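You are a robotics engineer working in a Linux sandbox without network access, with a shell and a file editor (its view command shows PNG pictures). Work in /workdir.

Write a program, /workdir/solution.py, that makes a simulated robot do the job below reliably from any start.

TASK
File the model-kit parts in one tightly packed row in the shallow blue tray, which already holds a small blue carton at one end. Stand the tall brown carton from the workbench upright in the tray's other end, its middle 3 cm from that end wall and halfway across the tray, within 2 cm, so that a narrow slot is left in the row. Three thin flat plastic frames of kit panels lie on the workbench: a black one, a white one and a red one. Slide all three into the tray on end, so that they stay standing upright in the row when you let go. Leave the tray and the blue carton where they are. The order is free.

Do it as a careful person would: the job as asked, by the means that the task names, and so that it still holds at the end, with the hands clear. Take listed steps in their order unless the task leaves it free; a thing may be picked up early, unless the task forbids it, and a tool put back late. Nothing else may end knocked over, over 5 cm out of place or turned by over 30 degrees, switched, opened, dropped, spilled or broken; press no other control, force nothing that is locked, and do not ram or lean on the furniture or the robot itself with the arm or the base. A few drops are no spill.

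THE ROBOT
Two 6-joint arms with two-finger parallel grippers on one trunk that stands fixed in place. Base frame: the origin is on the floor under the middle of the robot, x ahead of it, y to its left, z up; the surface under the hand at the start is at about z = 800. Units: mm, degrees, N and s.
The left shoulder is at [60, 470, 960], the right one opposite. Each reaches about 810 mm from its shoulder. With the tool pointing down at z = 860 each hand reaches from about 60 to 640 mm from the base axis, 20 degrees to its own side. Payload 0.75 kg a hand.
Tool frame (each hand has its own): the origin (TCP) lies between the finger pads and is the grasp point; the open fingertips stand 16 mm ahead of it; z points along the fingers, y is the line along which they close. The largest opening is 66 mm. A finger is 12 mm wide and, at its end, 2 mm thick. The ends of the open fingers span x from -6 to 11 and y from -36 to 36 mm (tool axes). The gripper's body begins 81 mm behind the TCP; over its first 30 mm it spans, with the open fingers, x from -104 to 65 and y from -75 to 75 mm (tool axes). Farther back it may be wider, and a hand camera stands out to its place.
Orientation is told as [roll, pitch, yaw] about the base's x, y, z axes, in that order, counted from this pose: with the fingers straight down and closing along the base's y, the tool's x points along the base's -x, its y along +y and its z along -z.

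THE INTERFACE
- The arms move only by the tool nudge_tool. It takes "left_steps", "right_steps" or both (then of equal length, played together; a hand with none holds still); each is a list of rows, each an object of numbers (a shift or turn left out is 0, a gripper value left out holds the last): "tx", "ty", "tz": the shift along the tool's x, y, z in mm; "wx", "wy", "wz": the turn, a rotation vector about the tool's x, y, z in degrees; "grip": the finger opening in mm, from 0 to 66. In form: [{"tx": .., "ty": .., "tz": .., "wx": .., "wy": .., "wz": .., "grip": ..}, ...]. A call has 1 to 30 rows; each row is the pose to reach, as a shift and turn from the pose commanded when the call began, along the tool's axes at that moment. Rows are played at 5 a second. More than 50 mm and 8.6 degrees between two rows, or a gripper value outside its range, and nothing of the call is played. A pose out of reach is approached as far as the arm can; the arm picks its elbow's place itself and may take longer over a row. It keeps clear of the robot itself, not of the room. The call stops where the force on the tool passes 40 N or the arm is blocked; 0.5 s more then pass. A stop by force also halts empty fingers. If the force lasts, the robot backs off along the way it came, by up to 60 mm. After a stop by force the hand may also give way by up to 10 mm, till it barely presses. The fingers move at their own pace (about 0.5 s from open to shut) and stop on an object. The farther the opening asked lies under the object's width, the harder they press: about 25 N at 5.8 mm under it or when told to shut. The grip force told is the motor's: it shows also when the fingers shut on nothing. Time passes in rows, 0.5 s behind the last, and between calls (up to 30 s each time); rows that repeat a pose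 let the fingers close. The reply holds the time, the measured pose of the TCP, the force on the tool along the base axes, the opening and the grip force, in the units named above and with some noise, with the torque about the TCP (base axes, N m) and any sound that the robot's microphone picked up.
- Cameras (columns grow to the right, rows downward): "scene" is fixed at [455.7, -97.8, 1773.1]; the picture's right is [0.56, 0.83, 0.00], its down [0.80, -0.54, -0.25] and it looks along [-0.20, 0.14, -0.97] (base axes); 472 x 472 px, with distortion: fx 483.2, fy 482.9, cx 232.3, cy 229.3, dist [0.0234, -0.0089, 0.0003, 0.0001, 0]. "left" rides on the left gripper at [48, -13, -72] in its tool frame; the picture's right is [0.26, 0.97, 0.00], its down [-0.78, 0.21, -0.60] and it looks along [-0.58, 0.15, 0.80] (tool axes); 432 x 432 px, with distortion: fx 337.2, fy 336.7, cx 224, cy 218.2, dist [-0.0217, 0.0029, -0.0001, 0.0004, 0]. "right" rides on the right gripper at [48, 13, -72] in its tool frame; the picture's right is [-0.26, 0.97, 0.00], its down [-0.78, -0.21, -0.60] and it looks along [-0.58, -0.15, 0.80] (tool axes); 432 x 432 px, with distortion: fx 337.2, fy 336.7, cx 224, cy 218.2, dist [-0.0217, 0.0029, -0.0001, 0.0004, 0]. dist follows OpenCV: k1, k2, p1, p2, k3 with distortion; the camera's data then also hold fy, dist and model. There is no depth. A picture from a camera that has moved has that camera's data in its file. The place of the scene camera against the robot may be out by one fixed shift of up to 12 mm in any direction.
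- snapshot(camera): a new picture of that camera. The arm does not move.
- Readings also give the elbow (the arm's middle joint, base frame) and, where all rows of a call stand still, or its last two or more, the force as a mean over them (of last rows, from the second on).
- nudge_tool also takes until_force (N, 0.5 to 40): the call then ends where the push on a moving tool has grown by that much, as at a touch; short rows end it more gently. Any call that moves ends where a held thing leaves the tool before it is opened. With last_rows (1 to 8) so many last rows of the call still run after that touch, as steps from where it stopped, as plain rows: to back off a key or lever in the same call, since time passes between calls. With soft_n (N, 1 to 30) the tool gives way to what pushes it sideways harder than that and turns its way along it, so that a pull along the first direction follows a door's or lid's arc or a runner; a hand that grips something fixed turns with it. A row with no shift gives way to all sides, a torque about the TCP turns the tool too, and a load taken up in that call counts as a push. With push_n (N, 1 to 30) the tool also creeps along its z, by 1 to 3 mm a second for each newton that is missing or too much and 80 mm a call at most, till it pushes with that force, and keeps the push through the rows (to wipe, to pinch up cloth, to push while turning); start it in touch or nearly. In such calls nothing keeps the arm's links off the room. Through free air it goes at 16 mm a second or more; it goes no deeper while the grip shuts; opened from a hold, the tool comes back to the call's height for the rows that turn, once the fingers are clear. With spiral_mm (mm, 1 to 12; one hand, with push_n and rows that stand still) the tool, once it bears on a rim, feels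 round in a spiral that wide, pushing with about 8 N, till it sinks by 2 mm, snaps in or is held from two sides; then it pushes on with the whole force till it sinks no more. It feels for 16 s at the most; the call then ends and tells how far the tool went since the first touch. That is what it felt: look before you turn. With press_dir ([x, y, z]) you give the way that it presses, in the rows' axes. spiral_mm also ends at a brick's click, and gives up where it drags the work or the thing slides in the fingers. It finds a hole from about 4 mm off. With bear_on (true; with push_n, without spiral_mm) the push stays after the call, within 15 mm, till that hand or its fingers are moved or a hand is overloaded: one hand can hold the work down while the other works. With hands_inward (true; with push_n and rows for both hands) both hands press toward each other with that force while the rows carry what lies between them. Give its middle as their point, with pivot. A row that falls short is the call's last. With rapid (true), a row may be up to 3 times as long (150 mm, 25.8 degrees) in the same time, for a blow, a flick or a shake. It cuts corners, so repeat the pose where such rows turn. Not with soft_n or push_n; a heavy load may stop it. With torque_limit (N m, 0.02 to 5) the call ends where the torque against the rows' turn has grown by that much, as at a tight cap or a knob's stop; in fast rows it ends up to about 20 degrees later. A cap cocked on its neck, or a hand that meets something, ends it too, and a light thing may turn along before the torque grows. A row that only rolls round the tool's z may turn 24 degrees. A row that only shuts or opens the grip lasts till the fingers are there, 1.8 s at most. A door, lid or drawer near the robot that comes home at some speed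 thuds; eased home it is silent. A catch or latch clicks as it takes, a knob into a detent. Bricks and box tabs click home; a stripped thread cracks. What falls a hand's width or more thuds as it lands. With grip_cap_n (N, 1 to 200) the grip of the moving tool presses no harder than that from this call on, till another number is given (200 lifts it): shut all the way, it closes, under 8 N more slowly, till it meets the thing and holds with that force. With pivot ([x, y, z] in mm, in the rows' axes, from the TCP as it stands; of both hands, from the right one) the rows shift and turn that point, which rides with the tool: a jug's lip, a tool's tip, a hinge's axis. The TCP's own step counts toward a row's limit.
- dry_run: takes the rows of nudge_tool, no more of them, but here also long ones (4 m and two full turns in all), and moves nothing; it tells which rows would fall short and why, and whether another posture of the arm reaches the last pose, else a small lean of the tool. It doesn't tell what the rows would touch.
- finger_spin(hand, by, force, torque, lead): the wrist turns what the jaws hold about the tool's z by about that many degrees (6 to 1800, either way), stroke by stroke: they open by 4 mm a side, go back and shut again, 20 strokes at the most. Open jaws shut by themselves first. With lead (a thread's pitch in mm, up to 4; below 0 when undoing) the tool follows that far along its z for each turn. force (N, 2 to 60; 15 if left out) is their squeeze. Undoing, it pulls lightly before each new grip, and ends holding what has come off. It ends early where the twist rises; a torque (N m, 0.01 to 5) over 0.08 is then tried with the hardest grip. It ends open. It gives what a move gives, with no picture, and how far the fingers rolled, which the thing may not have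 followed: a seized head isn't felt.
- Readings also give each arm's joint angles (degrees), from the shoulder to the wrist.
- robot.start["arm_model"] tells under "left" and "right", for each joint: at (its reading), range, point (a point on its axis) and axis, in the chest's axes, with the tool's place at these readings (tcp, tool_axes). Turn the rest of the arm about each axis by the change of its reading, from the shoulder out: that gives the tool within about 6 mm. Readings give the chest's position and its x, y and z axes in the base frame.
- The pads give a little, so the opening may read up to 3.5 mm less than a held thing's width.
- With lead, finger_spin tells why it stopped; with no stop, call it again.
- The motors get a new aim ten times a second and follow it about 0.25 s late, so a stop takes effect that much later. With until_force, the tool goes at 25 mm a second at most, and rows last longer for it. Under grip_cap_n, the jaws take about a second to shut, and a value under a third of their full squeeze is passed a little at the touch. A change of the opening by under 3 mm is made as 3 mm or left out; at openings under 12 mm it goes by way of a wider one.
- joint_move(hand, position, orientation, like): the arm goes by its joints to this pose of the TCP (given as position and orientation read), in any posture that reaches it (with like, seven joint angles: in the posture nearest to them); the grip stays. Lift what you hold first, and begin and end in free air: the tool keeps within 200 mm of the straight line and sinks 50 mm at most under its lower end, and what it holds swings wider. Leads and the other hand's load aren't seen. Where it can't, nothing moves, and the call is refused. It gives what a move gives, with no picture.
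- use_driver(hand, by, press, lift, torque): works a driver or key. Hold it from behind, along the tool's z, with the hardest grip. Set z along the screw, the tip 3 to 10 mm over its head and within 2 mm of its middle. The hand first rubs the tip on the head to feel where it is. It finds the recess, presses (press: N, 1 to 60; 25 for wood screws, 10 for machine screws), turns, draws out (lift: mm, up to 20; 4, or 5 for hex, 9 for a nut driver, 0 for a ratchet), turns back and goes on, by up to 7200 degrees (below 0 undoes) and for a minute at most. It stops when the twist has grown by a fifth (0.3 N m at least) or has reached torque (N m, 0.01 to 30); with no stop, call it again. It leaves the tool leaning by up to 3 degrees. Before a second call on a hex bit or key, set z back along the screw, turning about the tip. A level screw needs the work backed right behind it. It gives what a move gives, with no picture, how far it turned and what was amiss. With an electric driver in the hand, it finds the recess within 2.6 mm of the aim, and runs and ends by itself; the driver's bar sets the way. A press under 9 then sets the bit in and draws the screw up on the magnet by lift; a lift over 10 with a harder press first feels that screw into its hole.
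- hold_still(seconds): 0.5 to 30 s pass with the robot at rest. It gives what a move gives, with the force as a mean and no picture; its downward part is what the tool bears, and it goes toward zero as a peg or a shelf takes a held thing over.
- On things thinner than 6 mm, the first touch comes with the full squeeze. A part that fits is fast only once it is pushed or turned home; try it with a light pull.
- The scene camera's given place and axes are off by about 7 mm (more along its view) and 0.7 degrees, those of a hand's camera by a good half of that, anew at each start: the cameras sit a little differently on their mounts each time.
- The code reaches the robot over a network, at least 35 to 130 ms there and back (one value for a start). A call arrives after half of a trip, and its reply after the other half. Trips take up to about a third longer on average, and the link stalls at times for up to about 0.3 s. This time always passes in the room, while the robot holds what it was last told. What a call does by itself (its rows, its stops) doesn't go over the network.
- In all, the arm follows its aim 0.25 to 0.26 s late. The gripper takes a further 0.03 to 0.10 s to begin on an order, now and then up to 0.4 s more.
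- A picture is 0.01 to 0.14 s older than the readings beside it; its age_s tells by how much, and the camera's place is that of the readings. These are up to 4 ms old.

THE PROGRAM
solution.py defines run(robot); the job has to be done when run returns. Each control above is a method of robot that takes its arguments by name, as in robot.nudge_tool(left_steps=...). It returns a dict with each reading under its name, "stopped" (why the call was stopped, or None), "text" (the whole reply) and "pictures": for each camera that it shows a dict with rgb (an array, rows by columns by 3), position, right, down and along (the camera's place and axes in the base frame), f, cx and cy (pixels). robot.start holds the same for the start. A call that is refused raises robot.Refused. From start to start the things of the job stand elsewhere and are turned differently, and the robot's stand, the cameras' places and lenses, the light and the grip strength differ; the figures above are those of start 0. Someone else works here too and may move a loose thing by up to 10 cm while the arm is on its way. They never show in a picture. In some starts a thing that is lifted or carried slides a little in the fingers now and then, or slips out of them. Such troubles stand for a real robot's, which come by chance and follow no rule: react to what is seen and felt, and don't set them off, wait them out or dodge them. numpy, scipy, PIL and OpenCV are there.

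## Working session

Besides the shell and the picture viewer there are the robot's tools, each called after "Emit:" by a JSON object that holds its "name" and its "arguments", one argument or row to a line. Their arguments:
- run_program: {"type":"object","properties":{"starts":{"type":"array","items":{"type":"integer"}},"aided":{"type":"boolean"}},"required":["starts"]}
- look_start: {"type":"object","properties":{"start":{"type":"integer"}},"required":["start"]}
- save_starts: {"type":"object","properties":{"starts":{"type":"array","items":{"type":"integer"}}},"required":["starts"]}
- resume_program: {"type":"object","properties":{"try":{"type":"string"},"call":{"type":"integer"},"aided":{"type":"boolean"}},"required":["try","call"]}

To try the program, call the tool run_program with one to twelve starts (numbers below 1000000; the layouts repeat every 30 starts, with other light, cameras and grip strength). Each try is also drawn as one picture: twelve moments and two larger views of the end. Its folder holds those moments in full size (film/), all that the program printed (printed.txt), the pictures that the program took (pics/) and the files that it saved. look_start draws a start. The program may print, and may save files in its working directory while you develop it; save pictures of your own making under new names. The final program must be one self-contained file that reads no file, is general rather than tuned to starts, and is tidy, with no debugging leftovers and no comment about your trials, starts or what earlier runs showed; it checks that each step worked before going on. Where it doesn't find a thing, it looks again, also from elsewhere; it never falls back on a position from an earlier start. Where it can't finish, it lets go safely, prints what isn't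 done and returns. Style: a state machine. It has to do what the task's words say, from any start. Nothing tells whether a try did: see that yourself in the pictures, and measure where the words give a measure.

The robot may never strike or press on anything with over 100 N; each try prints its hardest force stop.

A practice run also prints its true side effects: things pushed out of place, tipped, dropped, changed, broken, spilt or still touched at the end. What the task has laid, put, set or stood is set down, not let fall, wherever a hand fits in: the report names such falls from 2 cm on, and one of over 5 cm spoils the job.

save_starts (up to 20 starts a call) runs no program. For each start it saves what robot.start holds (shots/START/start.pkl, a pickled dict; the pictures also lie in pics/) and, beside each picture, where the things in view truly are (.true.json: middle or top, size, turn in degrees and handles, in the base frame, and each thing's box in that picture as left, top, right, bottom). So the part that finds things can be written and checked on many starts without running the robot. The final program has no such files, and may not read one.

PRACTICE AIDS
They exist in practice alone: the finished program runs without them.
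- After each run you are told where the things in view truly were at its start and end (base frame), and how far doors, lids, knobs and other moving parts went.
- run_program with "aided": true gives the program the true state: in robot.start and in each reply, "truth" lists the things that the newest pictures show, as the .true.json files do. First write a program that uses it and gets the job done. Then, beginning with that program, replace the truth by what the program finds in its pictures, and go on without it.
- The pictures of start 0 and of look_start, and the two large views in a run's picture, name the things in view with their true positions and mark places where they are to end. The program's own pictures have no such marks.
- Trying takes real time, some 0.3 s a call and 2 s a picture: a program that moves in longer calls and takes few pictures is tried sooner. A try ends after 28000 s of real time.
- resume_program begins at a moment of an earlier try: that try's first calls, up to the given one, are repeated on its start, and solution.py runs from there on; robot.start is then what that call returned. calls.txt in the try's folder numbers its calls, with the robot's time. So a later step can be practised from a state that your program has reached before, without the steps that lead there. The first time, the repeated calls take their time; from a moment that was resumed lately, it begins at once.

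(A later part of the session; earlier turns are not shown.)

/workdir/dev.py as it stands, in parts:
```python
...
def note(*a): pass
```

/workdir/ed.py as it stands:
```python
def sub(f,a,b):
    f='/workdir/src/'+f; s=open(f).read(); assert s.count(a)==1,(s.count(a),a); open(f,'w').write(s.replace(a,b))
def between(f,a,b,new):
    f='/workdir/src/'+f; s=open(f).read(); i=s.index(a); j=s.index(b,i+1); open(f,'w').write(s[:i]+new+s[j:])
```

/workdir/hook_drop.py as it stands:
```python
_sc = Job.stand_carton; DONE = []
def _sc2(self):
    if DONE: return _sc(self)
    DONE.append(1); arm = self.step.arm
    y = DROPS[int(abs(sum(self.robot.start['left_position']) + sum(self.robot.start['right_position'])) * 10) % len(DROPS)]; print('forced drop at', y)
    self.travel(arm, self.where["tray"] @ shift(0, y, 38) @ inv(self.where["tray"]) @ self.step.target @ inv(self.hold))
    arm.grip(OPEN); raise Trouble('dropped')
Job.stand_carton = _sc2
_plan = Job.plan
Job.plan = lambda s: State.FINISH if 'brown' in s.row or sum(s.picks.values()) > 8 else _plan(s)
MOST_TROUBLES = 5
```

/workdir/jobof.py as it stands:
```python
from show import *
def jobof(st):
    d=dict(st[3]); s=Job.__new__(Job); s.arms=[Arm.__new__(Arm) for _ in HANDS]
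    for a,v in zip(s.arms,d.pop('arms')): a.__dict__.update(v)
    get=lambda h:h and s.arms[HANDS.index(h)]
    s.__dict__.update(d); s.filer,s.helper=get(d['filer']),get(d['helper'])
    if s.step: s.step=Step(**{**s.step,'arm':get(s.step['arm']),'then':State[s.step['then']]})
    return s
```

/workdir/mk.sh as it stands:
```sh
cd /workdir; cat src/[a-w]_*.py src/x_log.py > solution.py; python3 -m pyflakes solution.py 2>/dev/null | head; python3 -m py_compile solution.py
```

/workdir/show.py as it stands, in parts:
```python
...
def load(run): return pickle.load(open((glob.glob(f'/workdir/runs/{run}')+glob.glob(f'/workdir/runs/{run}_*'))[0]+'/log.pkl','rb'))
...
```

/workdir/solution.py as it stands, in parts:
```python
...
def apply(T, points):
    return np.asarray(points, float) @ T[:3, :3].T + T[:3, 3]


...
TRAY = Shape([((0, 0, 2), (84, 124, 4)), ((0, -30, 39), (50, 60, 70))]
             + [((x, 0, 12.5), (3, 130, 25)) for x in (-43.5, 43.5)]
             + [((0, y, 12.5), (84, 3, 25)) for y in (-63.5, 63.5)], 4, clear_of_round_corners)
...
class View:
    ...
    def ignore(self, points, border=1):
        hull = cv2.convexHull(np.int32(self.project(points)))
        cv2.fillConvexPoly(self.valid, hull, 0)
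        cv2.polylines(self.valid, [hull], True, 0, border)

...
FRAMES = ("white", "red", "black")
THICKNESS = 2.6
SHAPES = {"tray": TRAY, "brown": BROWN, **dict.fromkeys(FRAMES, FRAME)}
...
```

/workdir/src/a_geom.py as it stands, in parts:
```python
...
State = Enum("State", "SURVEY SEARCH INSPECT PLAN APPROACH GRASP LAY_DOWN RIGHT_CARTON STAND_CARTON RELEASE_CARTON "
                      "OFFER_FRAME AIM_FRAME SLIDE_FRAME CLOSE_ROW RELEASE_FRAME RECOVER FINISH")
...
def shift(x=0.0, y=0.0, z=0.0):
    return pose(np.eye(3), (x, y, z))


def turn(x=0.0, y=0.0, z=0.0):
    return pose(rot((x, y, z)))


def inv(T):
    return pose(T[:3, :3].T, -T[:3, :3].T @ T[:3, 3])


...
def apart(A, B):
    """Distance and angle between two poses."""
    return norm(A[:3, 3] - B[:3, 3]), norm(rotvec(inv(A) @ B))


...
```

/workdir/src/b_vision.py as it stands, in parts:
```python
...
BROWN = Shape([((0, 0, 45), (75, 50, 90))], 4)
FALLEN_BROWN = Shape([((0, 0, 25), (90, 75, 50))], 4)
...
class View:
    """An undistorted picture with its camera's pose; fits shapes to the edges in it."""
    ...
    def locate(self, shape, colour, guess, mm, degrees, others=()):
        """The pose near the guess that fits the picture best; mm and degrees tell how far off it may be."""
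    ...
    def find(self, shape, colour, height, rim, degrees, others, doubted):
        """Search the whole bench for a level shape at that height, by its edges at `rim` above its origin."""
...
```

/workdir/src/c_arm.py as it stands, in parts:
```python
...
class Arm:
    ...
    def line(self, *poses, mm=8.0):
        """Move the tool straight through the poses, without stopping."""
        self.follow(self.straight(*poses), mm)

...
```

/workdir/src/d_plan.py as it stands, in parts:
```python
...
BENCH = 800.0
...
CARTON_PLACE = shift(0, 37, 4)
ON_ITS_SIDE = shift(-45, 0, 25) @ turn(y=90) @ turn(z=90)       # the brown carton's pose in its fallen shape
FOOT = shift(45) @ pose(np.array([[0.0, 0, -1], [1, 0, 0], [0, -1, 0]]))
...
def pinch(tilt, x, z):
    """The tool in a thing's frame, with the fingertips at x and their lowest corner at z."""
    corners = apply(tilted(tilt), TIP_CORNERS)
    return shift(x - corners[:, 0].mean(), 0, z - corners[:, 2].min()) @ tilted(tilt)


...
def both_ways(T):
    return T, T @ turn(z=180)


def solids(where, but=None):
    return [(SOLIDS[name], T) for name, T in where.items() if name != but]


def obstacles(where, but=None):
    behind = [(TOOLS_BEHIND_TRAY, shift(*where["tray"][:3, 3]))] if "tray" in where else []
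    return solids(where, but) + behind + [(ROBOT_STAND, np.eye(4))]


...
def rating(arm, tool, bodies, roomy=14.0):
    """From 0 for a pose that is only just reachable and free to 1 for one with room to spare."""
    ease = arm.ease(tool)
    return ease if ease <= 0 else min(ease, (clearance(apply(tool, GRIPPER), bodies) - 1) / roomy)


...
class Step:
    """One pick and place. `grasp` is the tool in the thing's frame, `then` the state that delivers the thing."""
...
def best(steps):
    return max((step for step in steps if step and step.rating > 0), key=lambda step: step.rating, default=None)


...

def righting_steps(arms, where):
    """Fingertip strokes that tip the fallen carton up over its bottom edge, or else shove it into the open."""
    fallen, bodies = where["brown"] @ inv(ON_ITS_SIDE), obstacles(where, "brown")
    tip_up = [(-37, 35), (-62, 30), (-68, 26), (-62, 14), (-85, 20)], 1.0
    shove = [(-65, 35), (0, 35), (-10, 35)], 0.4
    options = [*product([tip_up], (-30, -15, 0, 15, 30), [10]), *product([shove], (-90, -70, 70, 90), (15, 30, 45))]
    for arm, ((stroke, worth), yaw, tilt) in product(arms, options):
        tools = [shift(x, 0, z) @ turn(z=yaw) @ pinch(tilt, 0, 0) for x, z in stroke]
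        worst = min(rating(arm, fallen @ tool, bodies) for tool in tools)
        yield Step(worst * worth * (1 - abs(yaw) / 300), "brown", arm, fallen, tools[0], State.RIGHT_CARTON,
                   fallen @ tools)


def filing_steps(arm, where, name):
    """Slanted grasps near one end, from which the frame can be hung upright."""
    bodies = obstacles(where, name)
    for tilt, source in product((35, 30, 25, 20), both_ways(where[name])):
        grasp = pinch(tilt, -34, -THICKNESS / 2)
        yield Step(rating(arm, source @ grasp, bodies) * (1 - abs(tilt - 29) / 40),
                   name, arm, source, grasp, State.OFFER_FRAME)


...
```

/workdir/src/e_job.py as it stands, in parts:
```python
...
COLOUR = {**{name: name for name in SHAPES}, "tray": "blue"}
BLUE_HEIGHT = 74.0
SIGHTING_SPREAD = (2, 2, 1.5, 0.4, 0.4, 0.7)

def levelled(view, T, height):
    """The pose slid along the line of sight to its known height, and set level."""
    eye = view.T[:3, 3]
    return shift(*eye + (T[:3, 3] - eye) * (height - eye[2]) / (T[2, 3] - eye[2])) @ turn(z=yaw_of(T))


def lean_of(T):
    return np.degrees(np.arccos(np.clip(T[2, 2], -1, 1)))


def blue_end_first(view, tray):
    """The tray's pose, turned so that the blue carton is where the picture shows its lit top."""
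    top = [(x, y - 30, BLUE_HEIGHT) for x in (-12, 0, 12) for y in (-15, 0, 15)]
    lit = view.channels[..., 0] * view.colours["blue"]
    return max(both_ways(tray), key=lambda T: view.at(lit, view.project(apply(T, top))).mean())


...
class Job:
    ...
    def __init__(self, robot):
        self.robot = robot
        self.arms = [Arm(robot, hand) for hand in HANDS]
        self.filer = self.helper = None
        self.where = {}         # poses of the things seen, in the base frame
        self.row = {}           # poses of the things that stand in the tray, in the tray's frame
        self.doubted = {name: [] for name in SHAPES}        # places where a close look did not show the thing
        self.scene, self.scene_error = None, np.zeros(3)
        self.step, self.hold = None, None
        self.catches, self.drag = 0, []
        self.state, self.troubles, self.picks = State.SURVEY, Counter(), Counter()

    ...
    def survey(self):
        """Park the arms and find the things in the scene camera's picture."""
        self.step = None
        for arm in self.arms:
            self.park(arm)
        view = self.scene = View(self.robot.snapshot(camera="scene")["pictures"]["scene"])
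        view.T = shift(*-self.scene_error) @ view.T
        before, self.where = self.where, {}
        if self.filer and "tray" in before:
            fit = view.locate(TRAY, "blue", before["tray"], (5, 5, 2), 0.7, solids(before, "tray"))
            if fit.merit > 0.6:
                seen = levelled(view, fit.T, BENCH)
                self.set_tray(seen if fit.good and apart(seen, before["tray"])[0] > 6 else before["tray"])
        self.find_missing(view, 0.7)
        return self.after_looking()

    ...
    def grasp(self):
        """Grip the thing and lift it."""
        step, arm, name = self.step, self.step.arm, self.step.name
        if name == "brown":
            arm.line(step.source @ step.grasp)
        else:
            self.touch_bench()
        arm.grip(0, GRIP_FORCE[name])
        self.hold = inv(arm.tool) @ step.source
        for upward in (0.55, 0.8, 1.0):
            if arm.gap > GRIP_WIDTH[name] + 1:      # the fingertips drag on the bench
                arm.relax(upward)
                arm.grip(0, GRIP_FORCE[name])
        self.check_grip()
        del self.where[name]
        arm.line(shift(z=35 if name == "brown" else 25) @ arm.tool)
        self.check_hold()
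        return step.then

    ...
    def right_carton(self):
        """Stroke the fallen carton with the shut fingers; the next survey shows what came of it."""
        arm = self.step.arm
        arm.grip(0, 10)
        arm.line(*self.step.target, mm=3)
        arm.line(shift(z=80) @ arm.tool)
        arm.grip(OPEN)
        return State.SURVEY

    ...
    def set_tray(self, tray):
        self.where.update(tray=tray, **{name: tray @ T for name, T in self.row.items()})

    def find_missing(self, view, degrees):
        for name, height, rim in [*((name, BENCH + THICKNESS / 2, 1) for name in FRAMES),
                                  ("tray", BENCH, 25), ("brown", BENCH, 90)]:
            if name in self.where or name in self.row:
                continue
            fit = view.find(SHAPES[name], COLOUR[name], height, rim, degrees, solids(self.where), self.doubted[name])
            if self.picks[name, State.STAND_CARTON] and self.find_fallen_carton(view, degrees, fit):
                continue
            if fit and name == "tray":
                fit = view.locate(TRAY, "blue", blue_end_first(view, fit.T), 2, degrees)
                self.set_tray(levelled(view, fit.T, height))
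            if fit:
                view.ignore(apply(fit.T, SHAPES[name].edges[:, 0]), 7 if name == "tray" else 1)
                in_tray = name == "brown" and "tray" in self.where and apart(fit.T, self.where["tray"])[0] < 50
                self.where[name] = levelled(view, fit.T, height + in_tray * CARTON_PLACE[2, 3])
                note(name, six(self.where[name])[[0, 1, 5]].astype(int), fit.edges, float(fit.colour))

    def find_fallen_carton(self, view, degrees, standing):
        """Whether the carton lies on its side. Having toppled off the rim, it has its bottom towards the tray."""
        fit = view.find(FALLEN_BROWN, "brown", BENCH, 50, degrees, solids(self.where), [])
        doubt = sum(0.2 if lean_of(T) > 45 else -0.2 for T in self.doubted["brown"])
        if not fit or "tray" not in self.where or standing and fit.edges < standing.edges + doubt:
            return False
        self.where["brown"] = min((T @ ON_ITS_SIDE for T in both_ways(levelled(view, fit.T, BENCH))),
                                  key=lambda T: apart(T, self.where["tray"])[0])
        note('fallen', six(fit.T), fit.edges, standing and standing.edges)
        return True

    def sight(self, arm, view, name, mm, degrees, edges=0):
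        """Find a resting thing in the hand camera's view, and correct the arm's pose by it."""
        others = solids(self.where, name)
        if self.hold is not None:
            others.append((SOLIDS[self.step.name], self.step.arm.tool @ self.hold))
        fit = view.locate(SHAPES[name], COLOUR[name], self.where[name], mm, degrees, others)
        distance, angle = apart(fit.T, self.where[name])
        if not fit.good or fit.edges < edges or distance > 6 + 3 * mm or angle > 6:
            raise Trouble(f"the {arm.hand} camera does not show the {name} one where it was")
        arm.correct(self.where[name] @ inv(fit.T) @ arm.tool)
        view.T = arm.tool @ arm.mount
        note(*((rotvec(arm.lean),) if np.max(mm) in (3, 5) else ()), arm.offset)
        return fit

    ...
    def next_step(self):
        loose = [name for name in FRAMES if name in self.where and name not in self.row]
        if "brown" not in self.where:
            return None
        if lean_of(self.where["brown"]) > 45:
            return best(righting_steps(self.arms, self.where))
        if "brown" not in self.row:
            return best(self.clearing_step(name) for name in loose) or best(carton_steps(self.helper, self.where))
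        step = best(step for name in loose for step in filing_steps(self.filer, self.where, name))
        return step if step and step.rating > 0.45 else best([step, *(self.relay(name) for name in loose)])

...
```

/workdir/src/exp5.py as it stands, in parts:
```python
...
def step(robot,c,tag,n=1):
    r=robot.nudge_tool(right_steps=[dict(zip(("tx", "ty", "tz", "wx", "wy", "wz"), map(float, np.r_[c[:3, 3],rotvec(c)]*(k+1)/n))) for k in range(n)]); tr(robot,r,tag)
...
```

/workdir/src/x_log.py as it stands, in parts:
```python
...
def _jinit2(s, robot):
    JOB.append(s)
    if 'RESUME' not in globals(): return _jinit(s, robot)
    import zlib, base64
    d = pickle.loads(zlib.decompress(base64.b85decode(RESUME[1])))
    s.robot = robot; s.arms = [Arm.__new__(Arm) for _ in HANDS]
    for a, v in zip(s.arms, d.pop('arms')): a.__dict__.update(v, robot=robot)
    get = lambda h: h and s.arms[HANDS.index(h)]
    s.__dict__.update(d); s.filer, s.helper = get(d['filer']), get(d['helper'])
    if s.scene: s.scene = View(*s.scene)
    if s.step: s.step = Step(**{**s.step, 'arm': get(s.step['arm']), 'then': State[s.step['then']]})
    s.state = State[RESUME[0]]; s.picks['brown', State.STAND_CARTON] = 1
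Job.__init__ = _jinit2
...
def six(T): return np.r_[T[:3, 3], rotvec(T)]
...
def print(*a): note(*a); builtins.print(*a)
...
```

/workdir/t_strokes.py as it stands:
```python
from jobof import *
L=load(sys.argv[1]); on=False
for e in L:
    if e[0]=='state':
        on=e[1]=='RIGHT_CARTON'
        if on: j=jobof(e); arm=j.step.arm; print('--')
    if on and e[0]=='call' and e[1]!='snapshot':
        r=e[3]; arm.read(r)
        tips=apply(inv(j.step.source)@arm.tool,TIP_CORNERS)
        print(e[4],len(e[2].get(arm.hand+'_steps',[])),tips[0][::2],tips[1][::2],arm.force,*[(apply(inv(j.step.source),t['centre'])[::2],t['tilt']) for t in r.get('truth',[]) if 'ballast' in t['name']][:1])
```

```bash
cd /workdir && python3 t_strokes.py 030_start62 | cut -c1-110 | awk '/^--/{n++; k=0} {k++} (n==1||n==4)&&k<10 || k<6'; python3 show.py 030_start62 | grep -E "fallen|brown \[" | sed -E 's/\| (white|red|black) \[[^]]*\] [0-9. ]*//g' | cut -c1-150
```

```text
--
1 2 [-42.4  57. ] [-33.1  58.6] [ 6.5 -8.1  5. ] (array([-1.9, 25. ]), 90)
2 7 [-46.9  49.8] [-37.7  51.5] [-11.4  11.6  10.9] (array([-3.9, 28. ]), 86)
3 12 [-68.7  40.2] [-59.5  41.8] [-15.   19.6  -1. ] (array([-3.7, 25. ]), 90)
4 4 [-71.8  38.7] [-62.6  40.4] [-14.8  19.4  -0.1] (array([-3.7, 25. ]), 90)
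5 8 [-62.5  21.9] [-53.3  23.5] [ 16.7 -22.2  -2.8] (array([-1.8, 25. ]), 90)
6 14 [-113.1   23.5] [-103.8   25.2] [-17.9  26.8  -1.3] (array([-0.8, 25. ]), 90)
7 9 [-117.1   80.1] [-107.9   81.8] [-2.3  3.6 -7.9] (array([-0.8, 25. ]), 90)
8 7 [-116.5  116.6] [-107.3  118.3] [-18.6  27.2  -6.5] (array([-0.8, 25. ]), 90)
--
26 2 [-39.9  61.9] [-30.7  63.6] [ 1.5 -4.2 -5.9] (array([-1.7, 25. ]), 90)
27 9 [-51.1  49.4] [-41.9  51. ] [-0.9 -2.1 16.3] (array([-6.7, 31. ]), 81)
28 5 [-114.9   15.2] [-105.7   16.8] [-16.9  25.6   0.2] (array([-59.6,  45. ]), 0)
29 2 [-115.8   23.4] [-106.5   25.1] [ 12.7 -18.7  -4.5] (array([-59.6,  45. ]), 0)
--
47 2 [-41.   59.8] [-31.5  61.5] [-0.1  1.3  2.7] (array([-2.3, 25. ]), 90)
48 8 [-50.1  49.3] [-40.5  50.9] [-11.   10.7  13.6] (array([-6.2, 31. ]), 82)
49 3 [-115.3   20.4] [-105.7   22. ] [-17.   22.2   0.1] (array([-68.8,  45. ]), 0)
50 1 [-116.9   18.4] [-107.4   20. ] [-6.1  6.8  2.8] (array([-68.8,  45. ]), 0)
--
68 2 [-42.4  58.6] [-32.9  60.3] [ 0.9 -0.2  3.2] (array([-2.3, 25. ]), 90)
69 8 [-50.7  49. ] [-41.1  50.6] [-0.2 -2.9 17.4] (array([-6.2, 30. ]), 83)
70 11 [-75.7  45.7] [-66.1  47.2] [-11.9  12.3   6.7] (array([-21.7,  42. ]), 65)
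71 6 [-75.8  45.3] [-66.2  46.8] [-6.5  4.1 12.4] (array([-21.7,  42. ]), 64)
72 6 [-78.2  44.3] [-68.6  45.8] [-13.7  11.5   7.6] (array([-23.7,  44. ]), 60)
73 6 [-77.2  35.5] [-67.6  37.1] [-1.6  2.2  5.2] (array([-24.9,  51. ]), 39)
74 7 [-65.3  16.5] [-55.7  18.1] [ 2.8 -3.8  4.5] (array([24.8, 25. ]), 90)
75 13 [-115.    18.3] [-105.4   20. ] [-15.1  20.2  -0.4] (array([24.8, 25. ]), 90)
--
92 2 [-42.   58.6] [-32.4  60.4] [-1.8  1.3  3.4] (array([-3.7, 25. ]), 90)
93 8 [-51.6  49. ] [-42.   50.6] [ 0.4 -4.7 18.4] (array([-7.5, 30. ]), 82)
94 5 [-115.7   17.6] [-106.2   19.3] [-14.3  16.4   0.4] (array([-61.7,  45. ]), 0)
95 1 [-115.4   19. ] [-105.9   20.7] [-14.6  17.9   0. ] (array([-61.7,  45. ]), 0)
#0 c12 | fallen [412. 137. 802. -0.1 0.1 80.7] 0.94 0.72 | PLAN | step brown left RIGHT_CARTON 0.95 10 None | APPROACH
#4 c36 | fallen [420.3 161.6 802.7 -0. 0.1 77.4] 0.89 None | PLAN | step brown left RIGHT_CARTON 1.00 10 None | APPROACH
#8 c57 | fallen [427.8 185.3 803.9 -0.1 0. 76.1] 0.94 None | PLAN | step brown left RIGHT_CARTON 1.00 10 None | APPROACH
#12 c81 | fallen [435.5 213. 803.1 0. -0.1 74.7] 0.90 0.62 | PLAN | step brown left RIGHT_CARTON 1.00 10 None | APPROACH
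#16 c102 | brown [437 225 164] 0.72 0.76 | PLAN | step brown left STAND_CARTON 1.00 25 [397 -14 0] | APPROACH
```

```bash
cd /workdir && cat > /tmp/e.py <<'E'
from ed import *
between('d_plan.py','def righting_steps','def filing_steps','''def straightening_steps(arms, where):
    """Grasps that stand the leaning carton up in the middle of the tray's free half."""
    bodies = obstacles(where, "brown")
    for arm, tilt in product(arms, range(0, 60, 5)):
        grasp = pinch(tilt, 4, 79)
        yield Step(rating(arm, where["brown"] @ grasp, bodies, 4) * (1 - abs(tilt - 15) / 200),
                   "brown", arm, where["brown"], grasp, State.LAY_DOWN, where["tray"] @ shift(y=-7) @ CARTON_PLACE)


def righting_steps(arms, where):
    """Fingertip strokes that tip the fallen carton up over its bottom edge, or else shove it into the open."""
    fallen, bodies = where["brown"] @ inv(ON_ITS_SIDE), obstacles(where, "brown")
    tip_up = [(-40, 35), (-70, 28), (-110, 18)], 1.0
    shove = [(-65, 35), (5, 35), (-10, 35)], 0.4
    options = [*product([tip_up], (-30, -15, 0, 15, 30), [10]), *product([shove], (-90, -70, 70, 90), (15, 30, 45))]
    for arm, ((stroke, worth), yaw, tilt) in product(arms, options):
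        tools = [shift(x, 0, z) @ turn(z=yaw) @ pinch(tilt, 0, 0) for x, z in stroke]
        worst = min(rating(arm, fallen @ tool, bodies) for tool in tools)
        yield Step(worst * worth * (1 - abs(yaw) / 300), "brown", arm, fallen, tools[0], State.RIGHT_CARTON,
                   fallen @ tools)


''')
sub('d_plan.py','''ON_ITS_SIDE = ''','''CARTON_LEANING = shift(0, 47.4, 19.3) @ turn(x=22)              # from the tray's rim against the blue carton
ON_ITS_SIDE = ''')
sub('e_job.py','''        arm.line(*self.step.target, mm=3)
''','''        arm.line(self.step.target[0], mm=4)
        arm.line(*self.step.target[1:], mm=25)
''')
between('e_job.py','    def find_fallen_carton','    def sight','''    def find_upset_carton(self, view, degrees, standing):
        """Whether the carton has dropped on the tray's rim, and now leans inward or has toppled outward."""
        if "tray" not in self.where:
            return False
        tray, others = self.where["tray"], solids(self.where)
        options = [(view.locate(BROWN, "brown", tray @ CARTON_LEANING, 3, degrees, others), tray @ CARTON_LEANING)]
        if fallen := view.find(FALLEN_BROWN, "brown", BENCH, 50, degrees, others, []):
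            poses = (T @ ON_ITS_SIDE for T in both_ways(levelled(view, fallen.T, BENCH)))
            options.append((fallen, min(poses, key=lambda T: apart(T, tray)[0])))

        def support(fit):
            return fit.merit - 0.2 * sum(abs(lean_of(fit.T) - lean_of(T)) < 10 for T in self.doubted["brown"])
        fit, T = max(options, key=lambda option: support(option[0]))
        note('upset', [round(float(o[0].merit), 2) for o in options], standing and float(standing.merit))
        if fit.good and (not standing or support(fit) > support(standing)):
            self.where["brown"] = T
        return "brown" in self.where

''')
sub('e_job.py','self.find_fallen_carton(view','self.find_upset_carton(view')
sub('e_job.py','''            return best(righting_steps(self.arms, self.where))
''','''            return best(righting_steps(self.arms, self.where))
        if lean_of(self.where["brown"]) > 10:
            return best(straightening_steps(self.arms, self.where))
''')
E
PYTHONPATH=. python3 /tmp/e.py; sh mk.sh
cat > t_x.py <<'E'
from jobof import *
import dev
for d in sorted(sum([glob.glob(f'/workdir/runs/{r}') for r in sys.argv[1:]],[])):
    L=pickle.load(open(d+'/log.pkl','rb')); o=''
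    for st in [e for e in L if e[0]=='state' and e[1]=='PLAN' and 'brown' not in e[3]['row']][:4]:
        j=jobof(st); v=View(*st[3]['scene']); j.where={'tray':j.where['tray']}; j.picks['brown',State.STAND_CARTON]=1; j.doubted['brown']=[]
        N=[]; dev.note=lambda *a: N.append(a)
        j.find_missing(v,.7); n=[a for a in N if a[0]=='upset'][0]
        o+=' %s/%.2f->%s'%(n[1],n[2] or 0,int(lean_of(j.where['brown'])) if 'brown' in j.where else None)
        if 'brown' in j.where and 10<lean_of(j.where['brown'])<45:
            s=j.next_step(); o+=' %s %.2f'%(s.arm.hand,s.rating) if s else ' nostep'
    print(d.split('start')[1]+':'+o,flush=True)
E
python3 t_x.py '029_*' '026_*' 021_start68
```

```text
68: [0.5, 0.81]/1.03->0 [0.54, 1.13]/0.98->89
82: [0.61, 1.25]/1.01->89 [0.63, 1.25]/1.12->89 [0.61, 1.11]/1.02->89 [0.62, 1.12]/1.02->89
60: [0.59, 0.8]/1.19->0
61: [0.64, 0.99]/1.10->0 [0.91, 1.01]/1.35->0
62: [0.58, 0.92]/1.01->0 [0.66, 1.18]/0.80->89 [0.58, 1.14]/0.86->89 [0.55, 1.2]/0.87->89
63: [0.52]/1.09->0 [1.28, 0.93]/0.00->22 right 1.00 [1.29, 0.94]/0.00->22 right 1.00 [1.31, 0.93]/0.00->22 right 1.00
64: [0.46, 0.85]/1.23->0 [0.49, 0.86]/1.24->0 [0.51, 0.92]/1.15->0 [0.51, 0.91]/1.22->0
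65: [0.64, 0.93]/1.15->0 [1.34, 0.97]/1.02->21 right 1.00 [1.34, 0.96]/1.02->21 right 1.00 [1.34, 0.95]/1.03->21 right 1.00
66: [0.61, 1.04]/1.40->0 [0.61, 1.03]/1.40->0 [0.82, 1.21]/1.07->89 [0.6, 1.27]/0.99->89
67: [0.64, 0.78]/1.24->0 [0.63, 0.89]/1.23->0
```

```bash
cd /workdir && python3 show.py 029_start60 | sed -n 9,22p | cut -c1-260; python3 show.py 029_start60 '8' 2.0
```

```text
#7 c31 <brown 0.97 1.00> | [-3.7 -2. 0.4] | miss [-0.3 -0.1 -1.8 -0.1 0.3 -0.2] | GRASP | STAND_CARTON | forced drop at 5 | STAND_CARTON: dropped | RECOVER | SURVEY
#8 c44 | white [273 141 24] 1.00 0.81 | red [326 342 13] 1.00 0.92 | black [407 -191 145] 1.00 0.92 | brown [400 16 0] 0.66 1.00 | SEARCH
#9 c47 <blue 0.39 0.07> <blue 0.38 0.04>
#10 c50 <blue 0.52 0.16> <blue 0.44 0.12> <blue 0.25 0.15> <blue 0.34 0.18>
#11 c53 <blue 0.38 0.07> <blue 0.53 0.06> <blue 0.50 0.33> <blue 0.18 0.23>
#12 c56 <blue 0.49 0.13> <blue 0.65 0.14> <blue 0.35 0.09> <blue 0.47 0.17>
#13 c60 <blue 0.36 0.23> <blue 0.33 0.19> <blue 0.39 0.26> <blue 0.30 0.23>
#14 c63 <blue 0.66 0.41> <blue 0.63 0.56> <blue 0.57 0.29> <blue 0.56 0.42>
#15 c66 <blue 0.85 0.78> <blue 0.62 0.40> <blue 0.30 0.33> <blue 0.42 0.26> <blue 0.85 0.77> | tray [401 -3 0] 0.85 0.77 | SEARCH: found nothing more that can be picked up | RECOVER | SURVEY
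#16 c69 | white [273 141 24] 1.00 0.81 | red [326 342 13] 1.00 0.91 | black [407 -191 145] 1.00 0.91 | brown [400 16 1] 0.66 1.00 | SEARCH
#17 c72 <blue 0.34 0.06> <blue 0.41 0.04>
#18 c75 <blue 0.47 0.15> <blue 0.48 0.12> <blue 0.43 0.14> <blue 0.35 0.18>
#19 c78 <blue 0.50 0.08> <blue 0.47 0.32> <blue 0.51 0.07> <blue 0.22 0.22>
#20 c81 <blue 0.59 0.13> <blue 0.52 0.14> <blue 0.41 0.10> <blue 0.46 0.17>
```

View /workdir/m1.png

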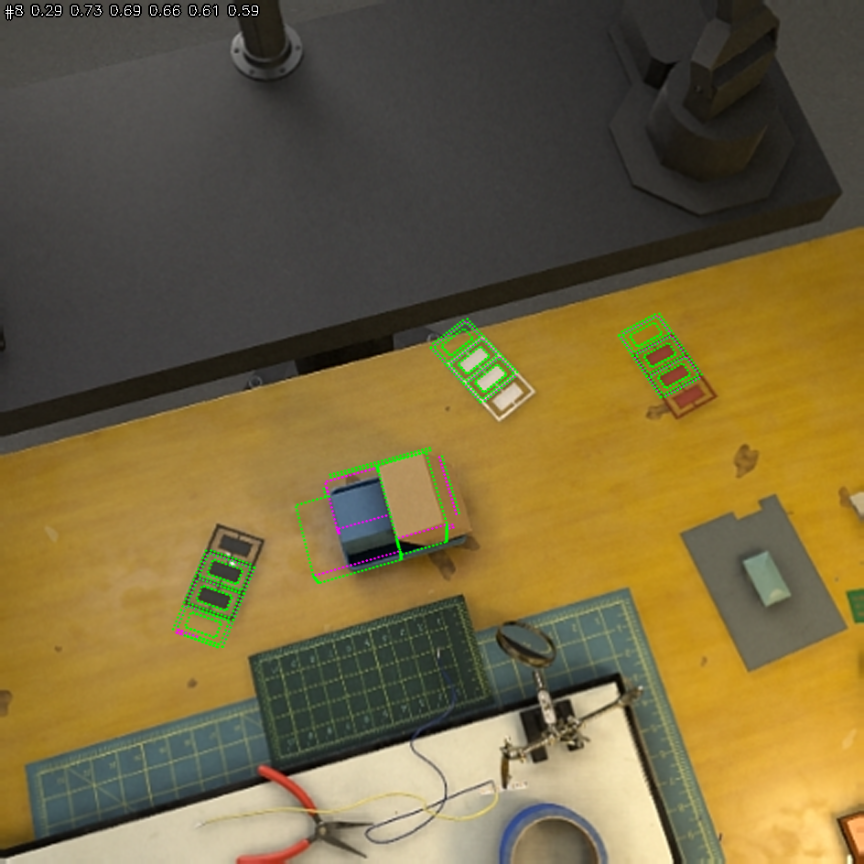

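```bash
cd /workdir && cat > /tmp/e.py <<'E'
from ed import *
between('e_job.py','''        if self.filer and "tray" in before:''','''        self.find_missing(view, 0.7)''','''        if self.filer:
            fit = view.locate(TRAY, "blue", before["tray"], (5, 5, 2), 0.7, solids(before, "tray"))
            if fit.merit < 0.6:
                fit = self.find(view, "tray", 0.7) or fit
            seen = levelled(view, fit.T, BENCH)
            self.set_tray(seen if fit.good and apart(seen, before["tray"])[0] > 6 else before["tray"])
''')
between('e_job.py','    def find_missing','    def find_upset_carton','''    def find(self, view, name, degrees):
        fit = view.find(SHAPES[name], COLOUR[name], REST_HEIGHT[name], RIM[name], degrees, solids(self.where),
                        self.doubted[name])
        return view.locate(TRAY, "blue", blue_end_first(view, fit.T), 2, degrees) if fit and name == "tray" else fit

    def find_missing(self, view, degrees):
        for name in (*FRAMES, "tray", "brown"):
            if name in self.where:
                continue
            fit = self.find(view, name, degrees)
            if name == "brown" and name in self.handled and self.find_upset_carton(view, degrees, fit):
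                continue
            if fit:
                view.ignore(apply(fit.T, SHAPES[name].edges[:, 0]), 7 if name == "tray" else 1)
                in_tray = name == "brown" and "tray" in self.where and apart(fit.T, self.where["tray"])[0] < 50
                self.where[name] = levelled(view, fit.T, REST_HEIGHT[name] + in_tray * CARTON_PLACE[2, 3])
                note(name, six(self.where[name])[[0, 1, 5]].astype(int), fit.edges, float(fit.colour))

''')
sub('e_job.py','''        if "tray" not in self.where:
            return False
''','')
sub('e_job.py','''BLUE_HEIGHT = 74.0
''','''REST_HEIGHT = {"tray": BENCH, "brown": BENCH, **dict.fromkeys(FRAMES, BENCH + THICKNESS / 2)}
RIM = {"tray": 25, "brown": 90, **dict.fromkeys(FRAMES, 1)}
BLUE_HEIGHT = 74.0
''')
sub('e_job.py','''        self.step, self.hold = None, None
''','''        self.step, self.hold, self.handled = None, None, set()
''')
sub('e_job.py','''        del self.where[name]
''','''        del self.where[name]
        self.handled.add(name)
''')
sub('x_log.py',"s.picks['brown', State.STAND_CARTON] = 1","s.handled = {'brown'}")
E
PYTHONPATH=. python3 /tmp/e.py; sh mk.sh; cat hook_drop.py >> solution.py; echo 'DROPS=[5,12,20,30,40,48]' >> solution.py
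```

```text
(no output)
```

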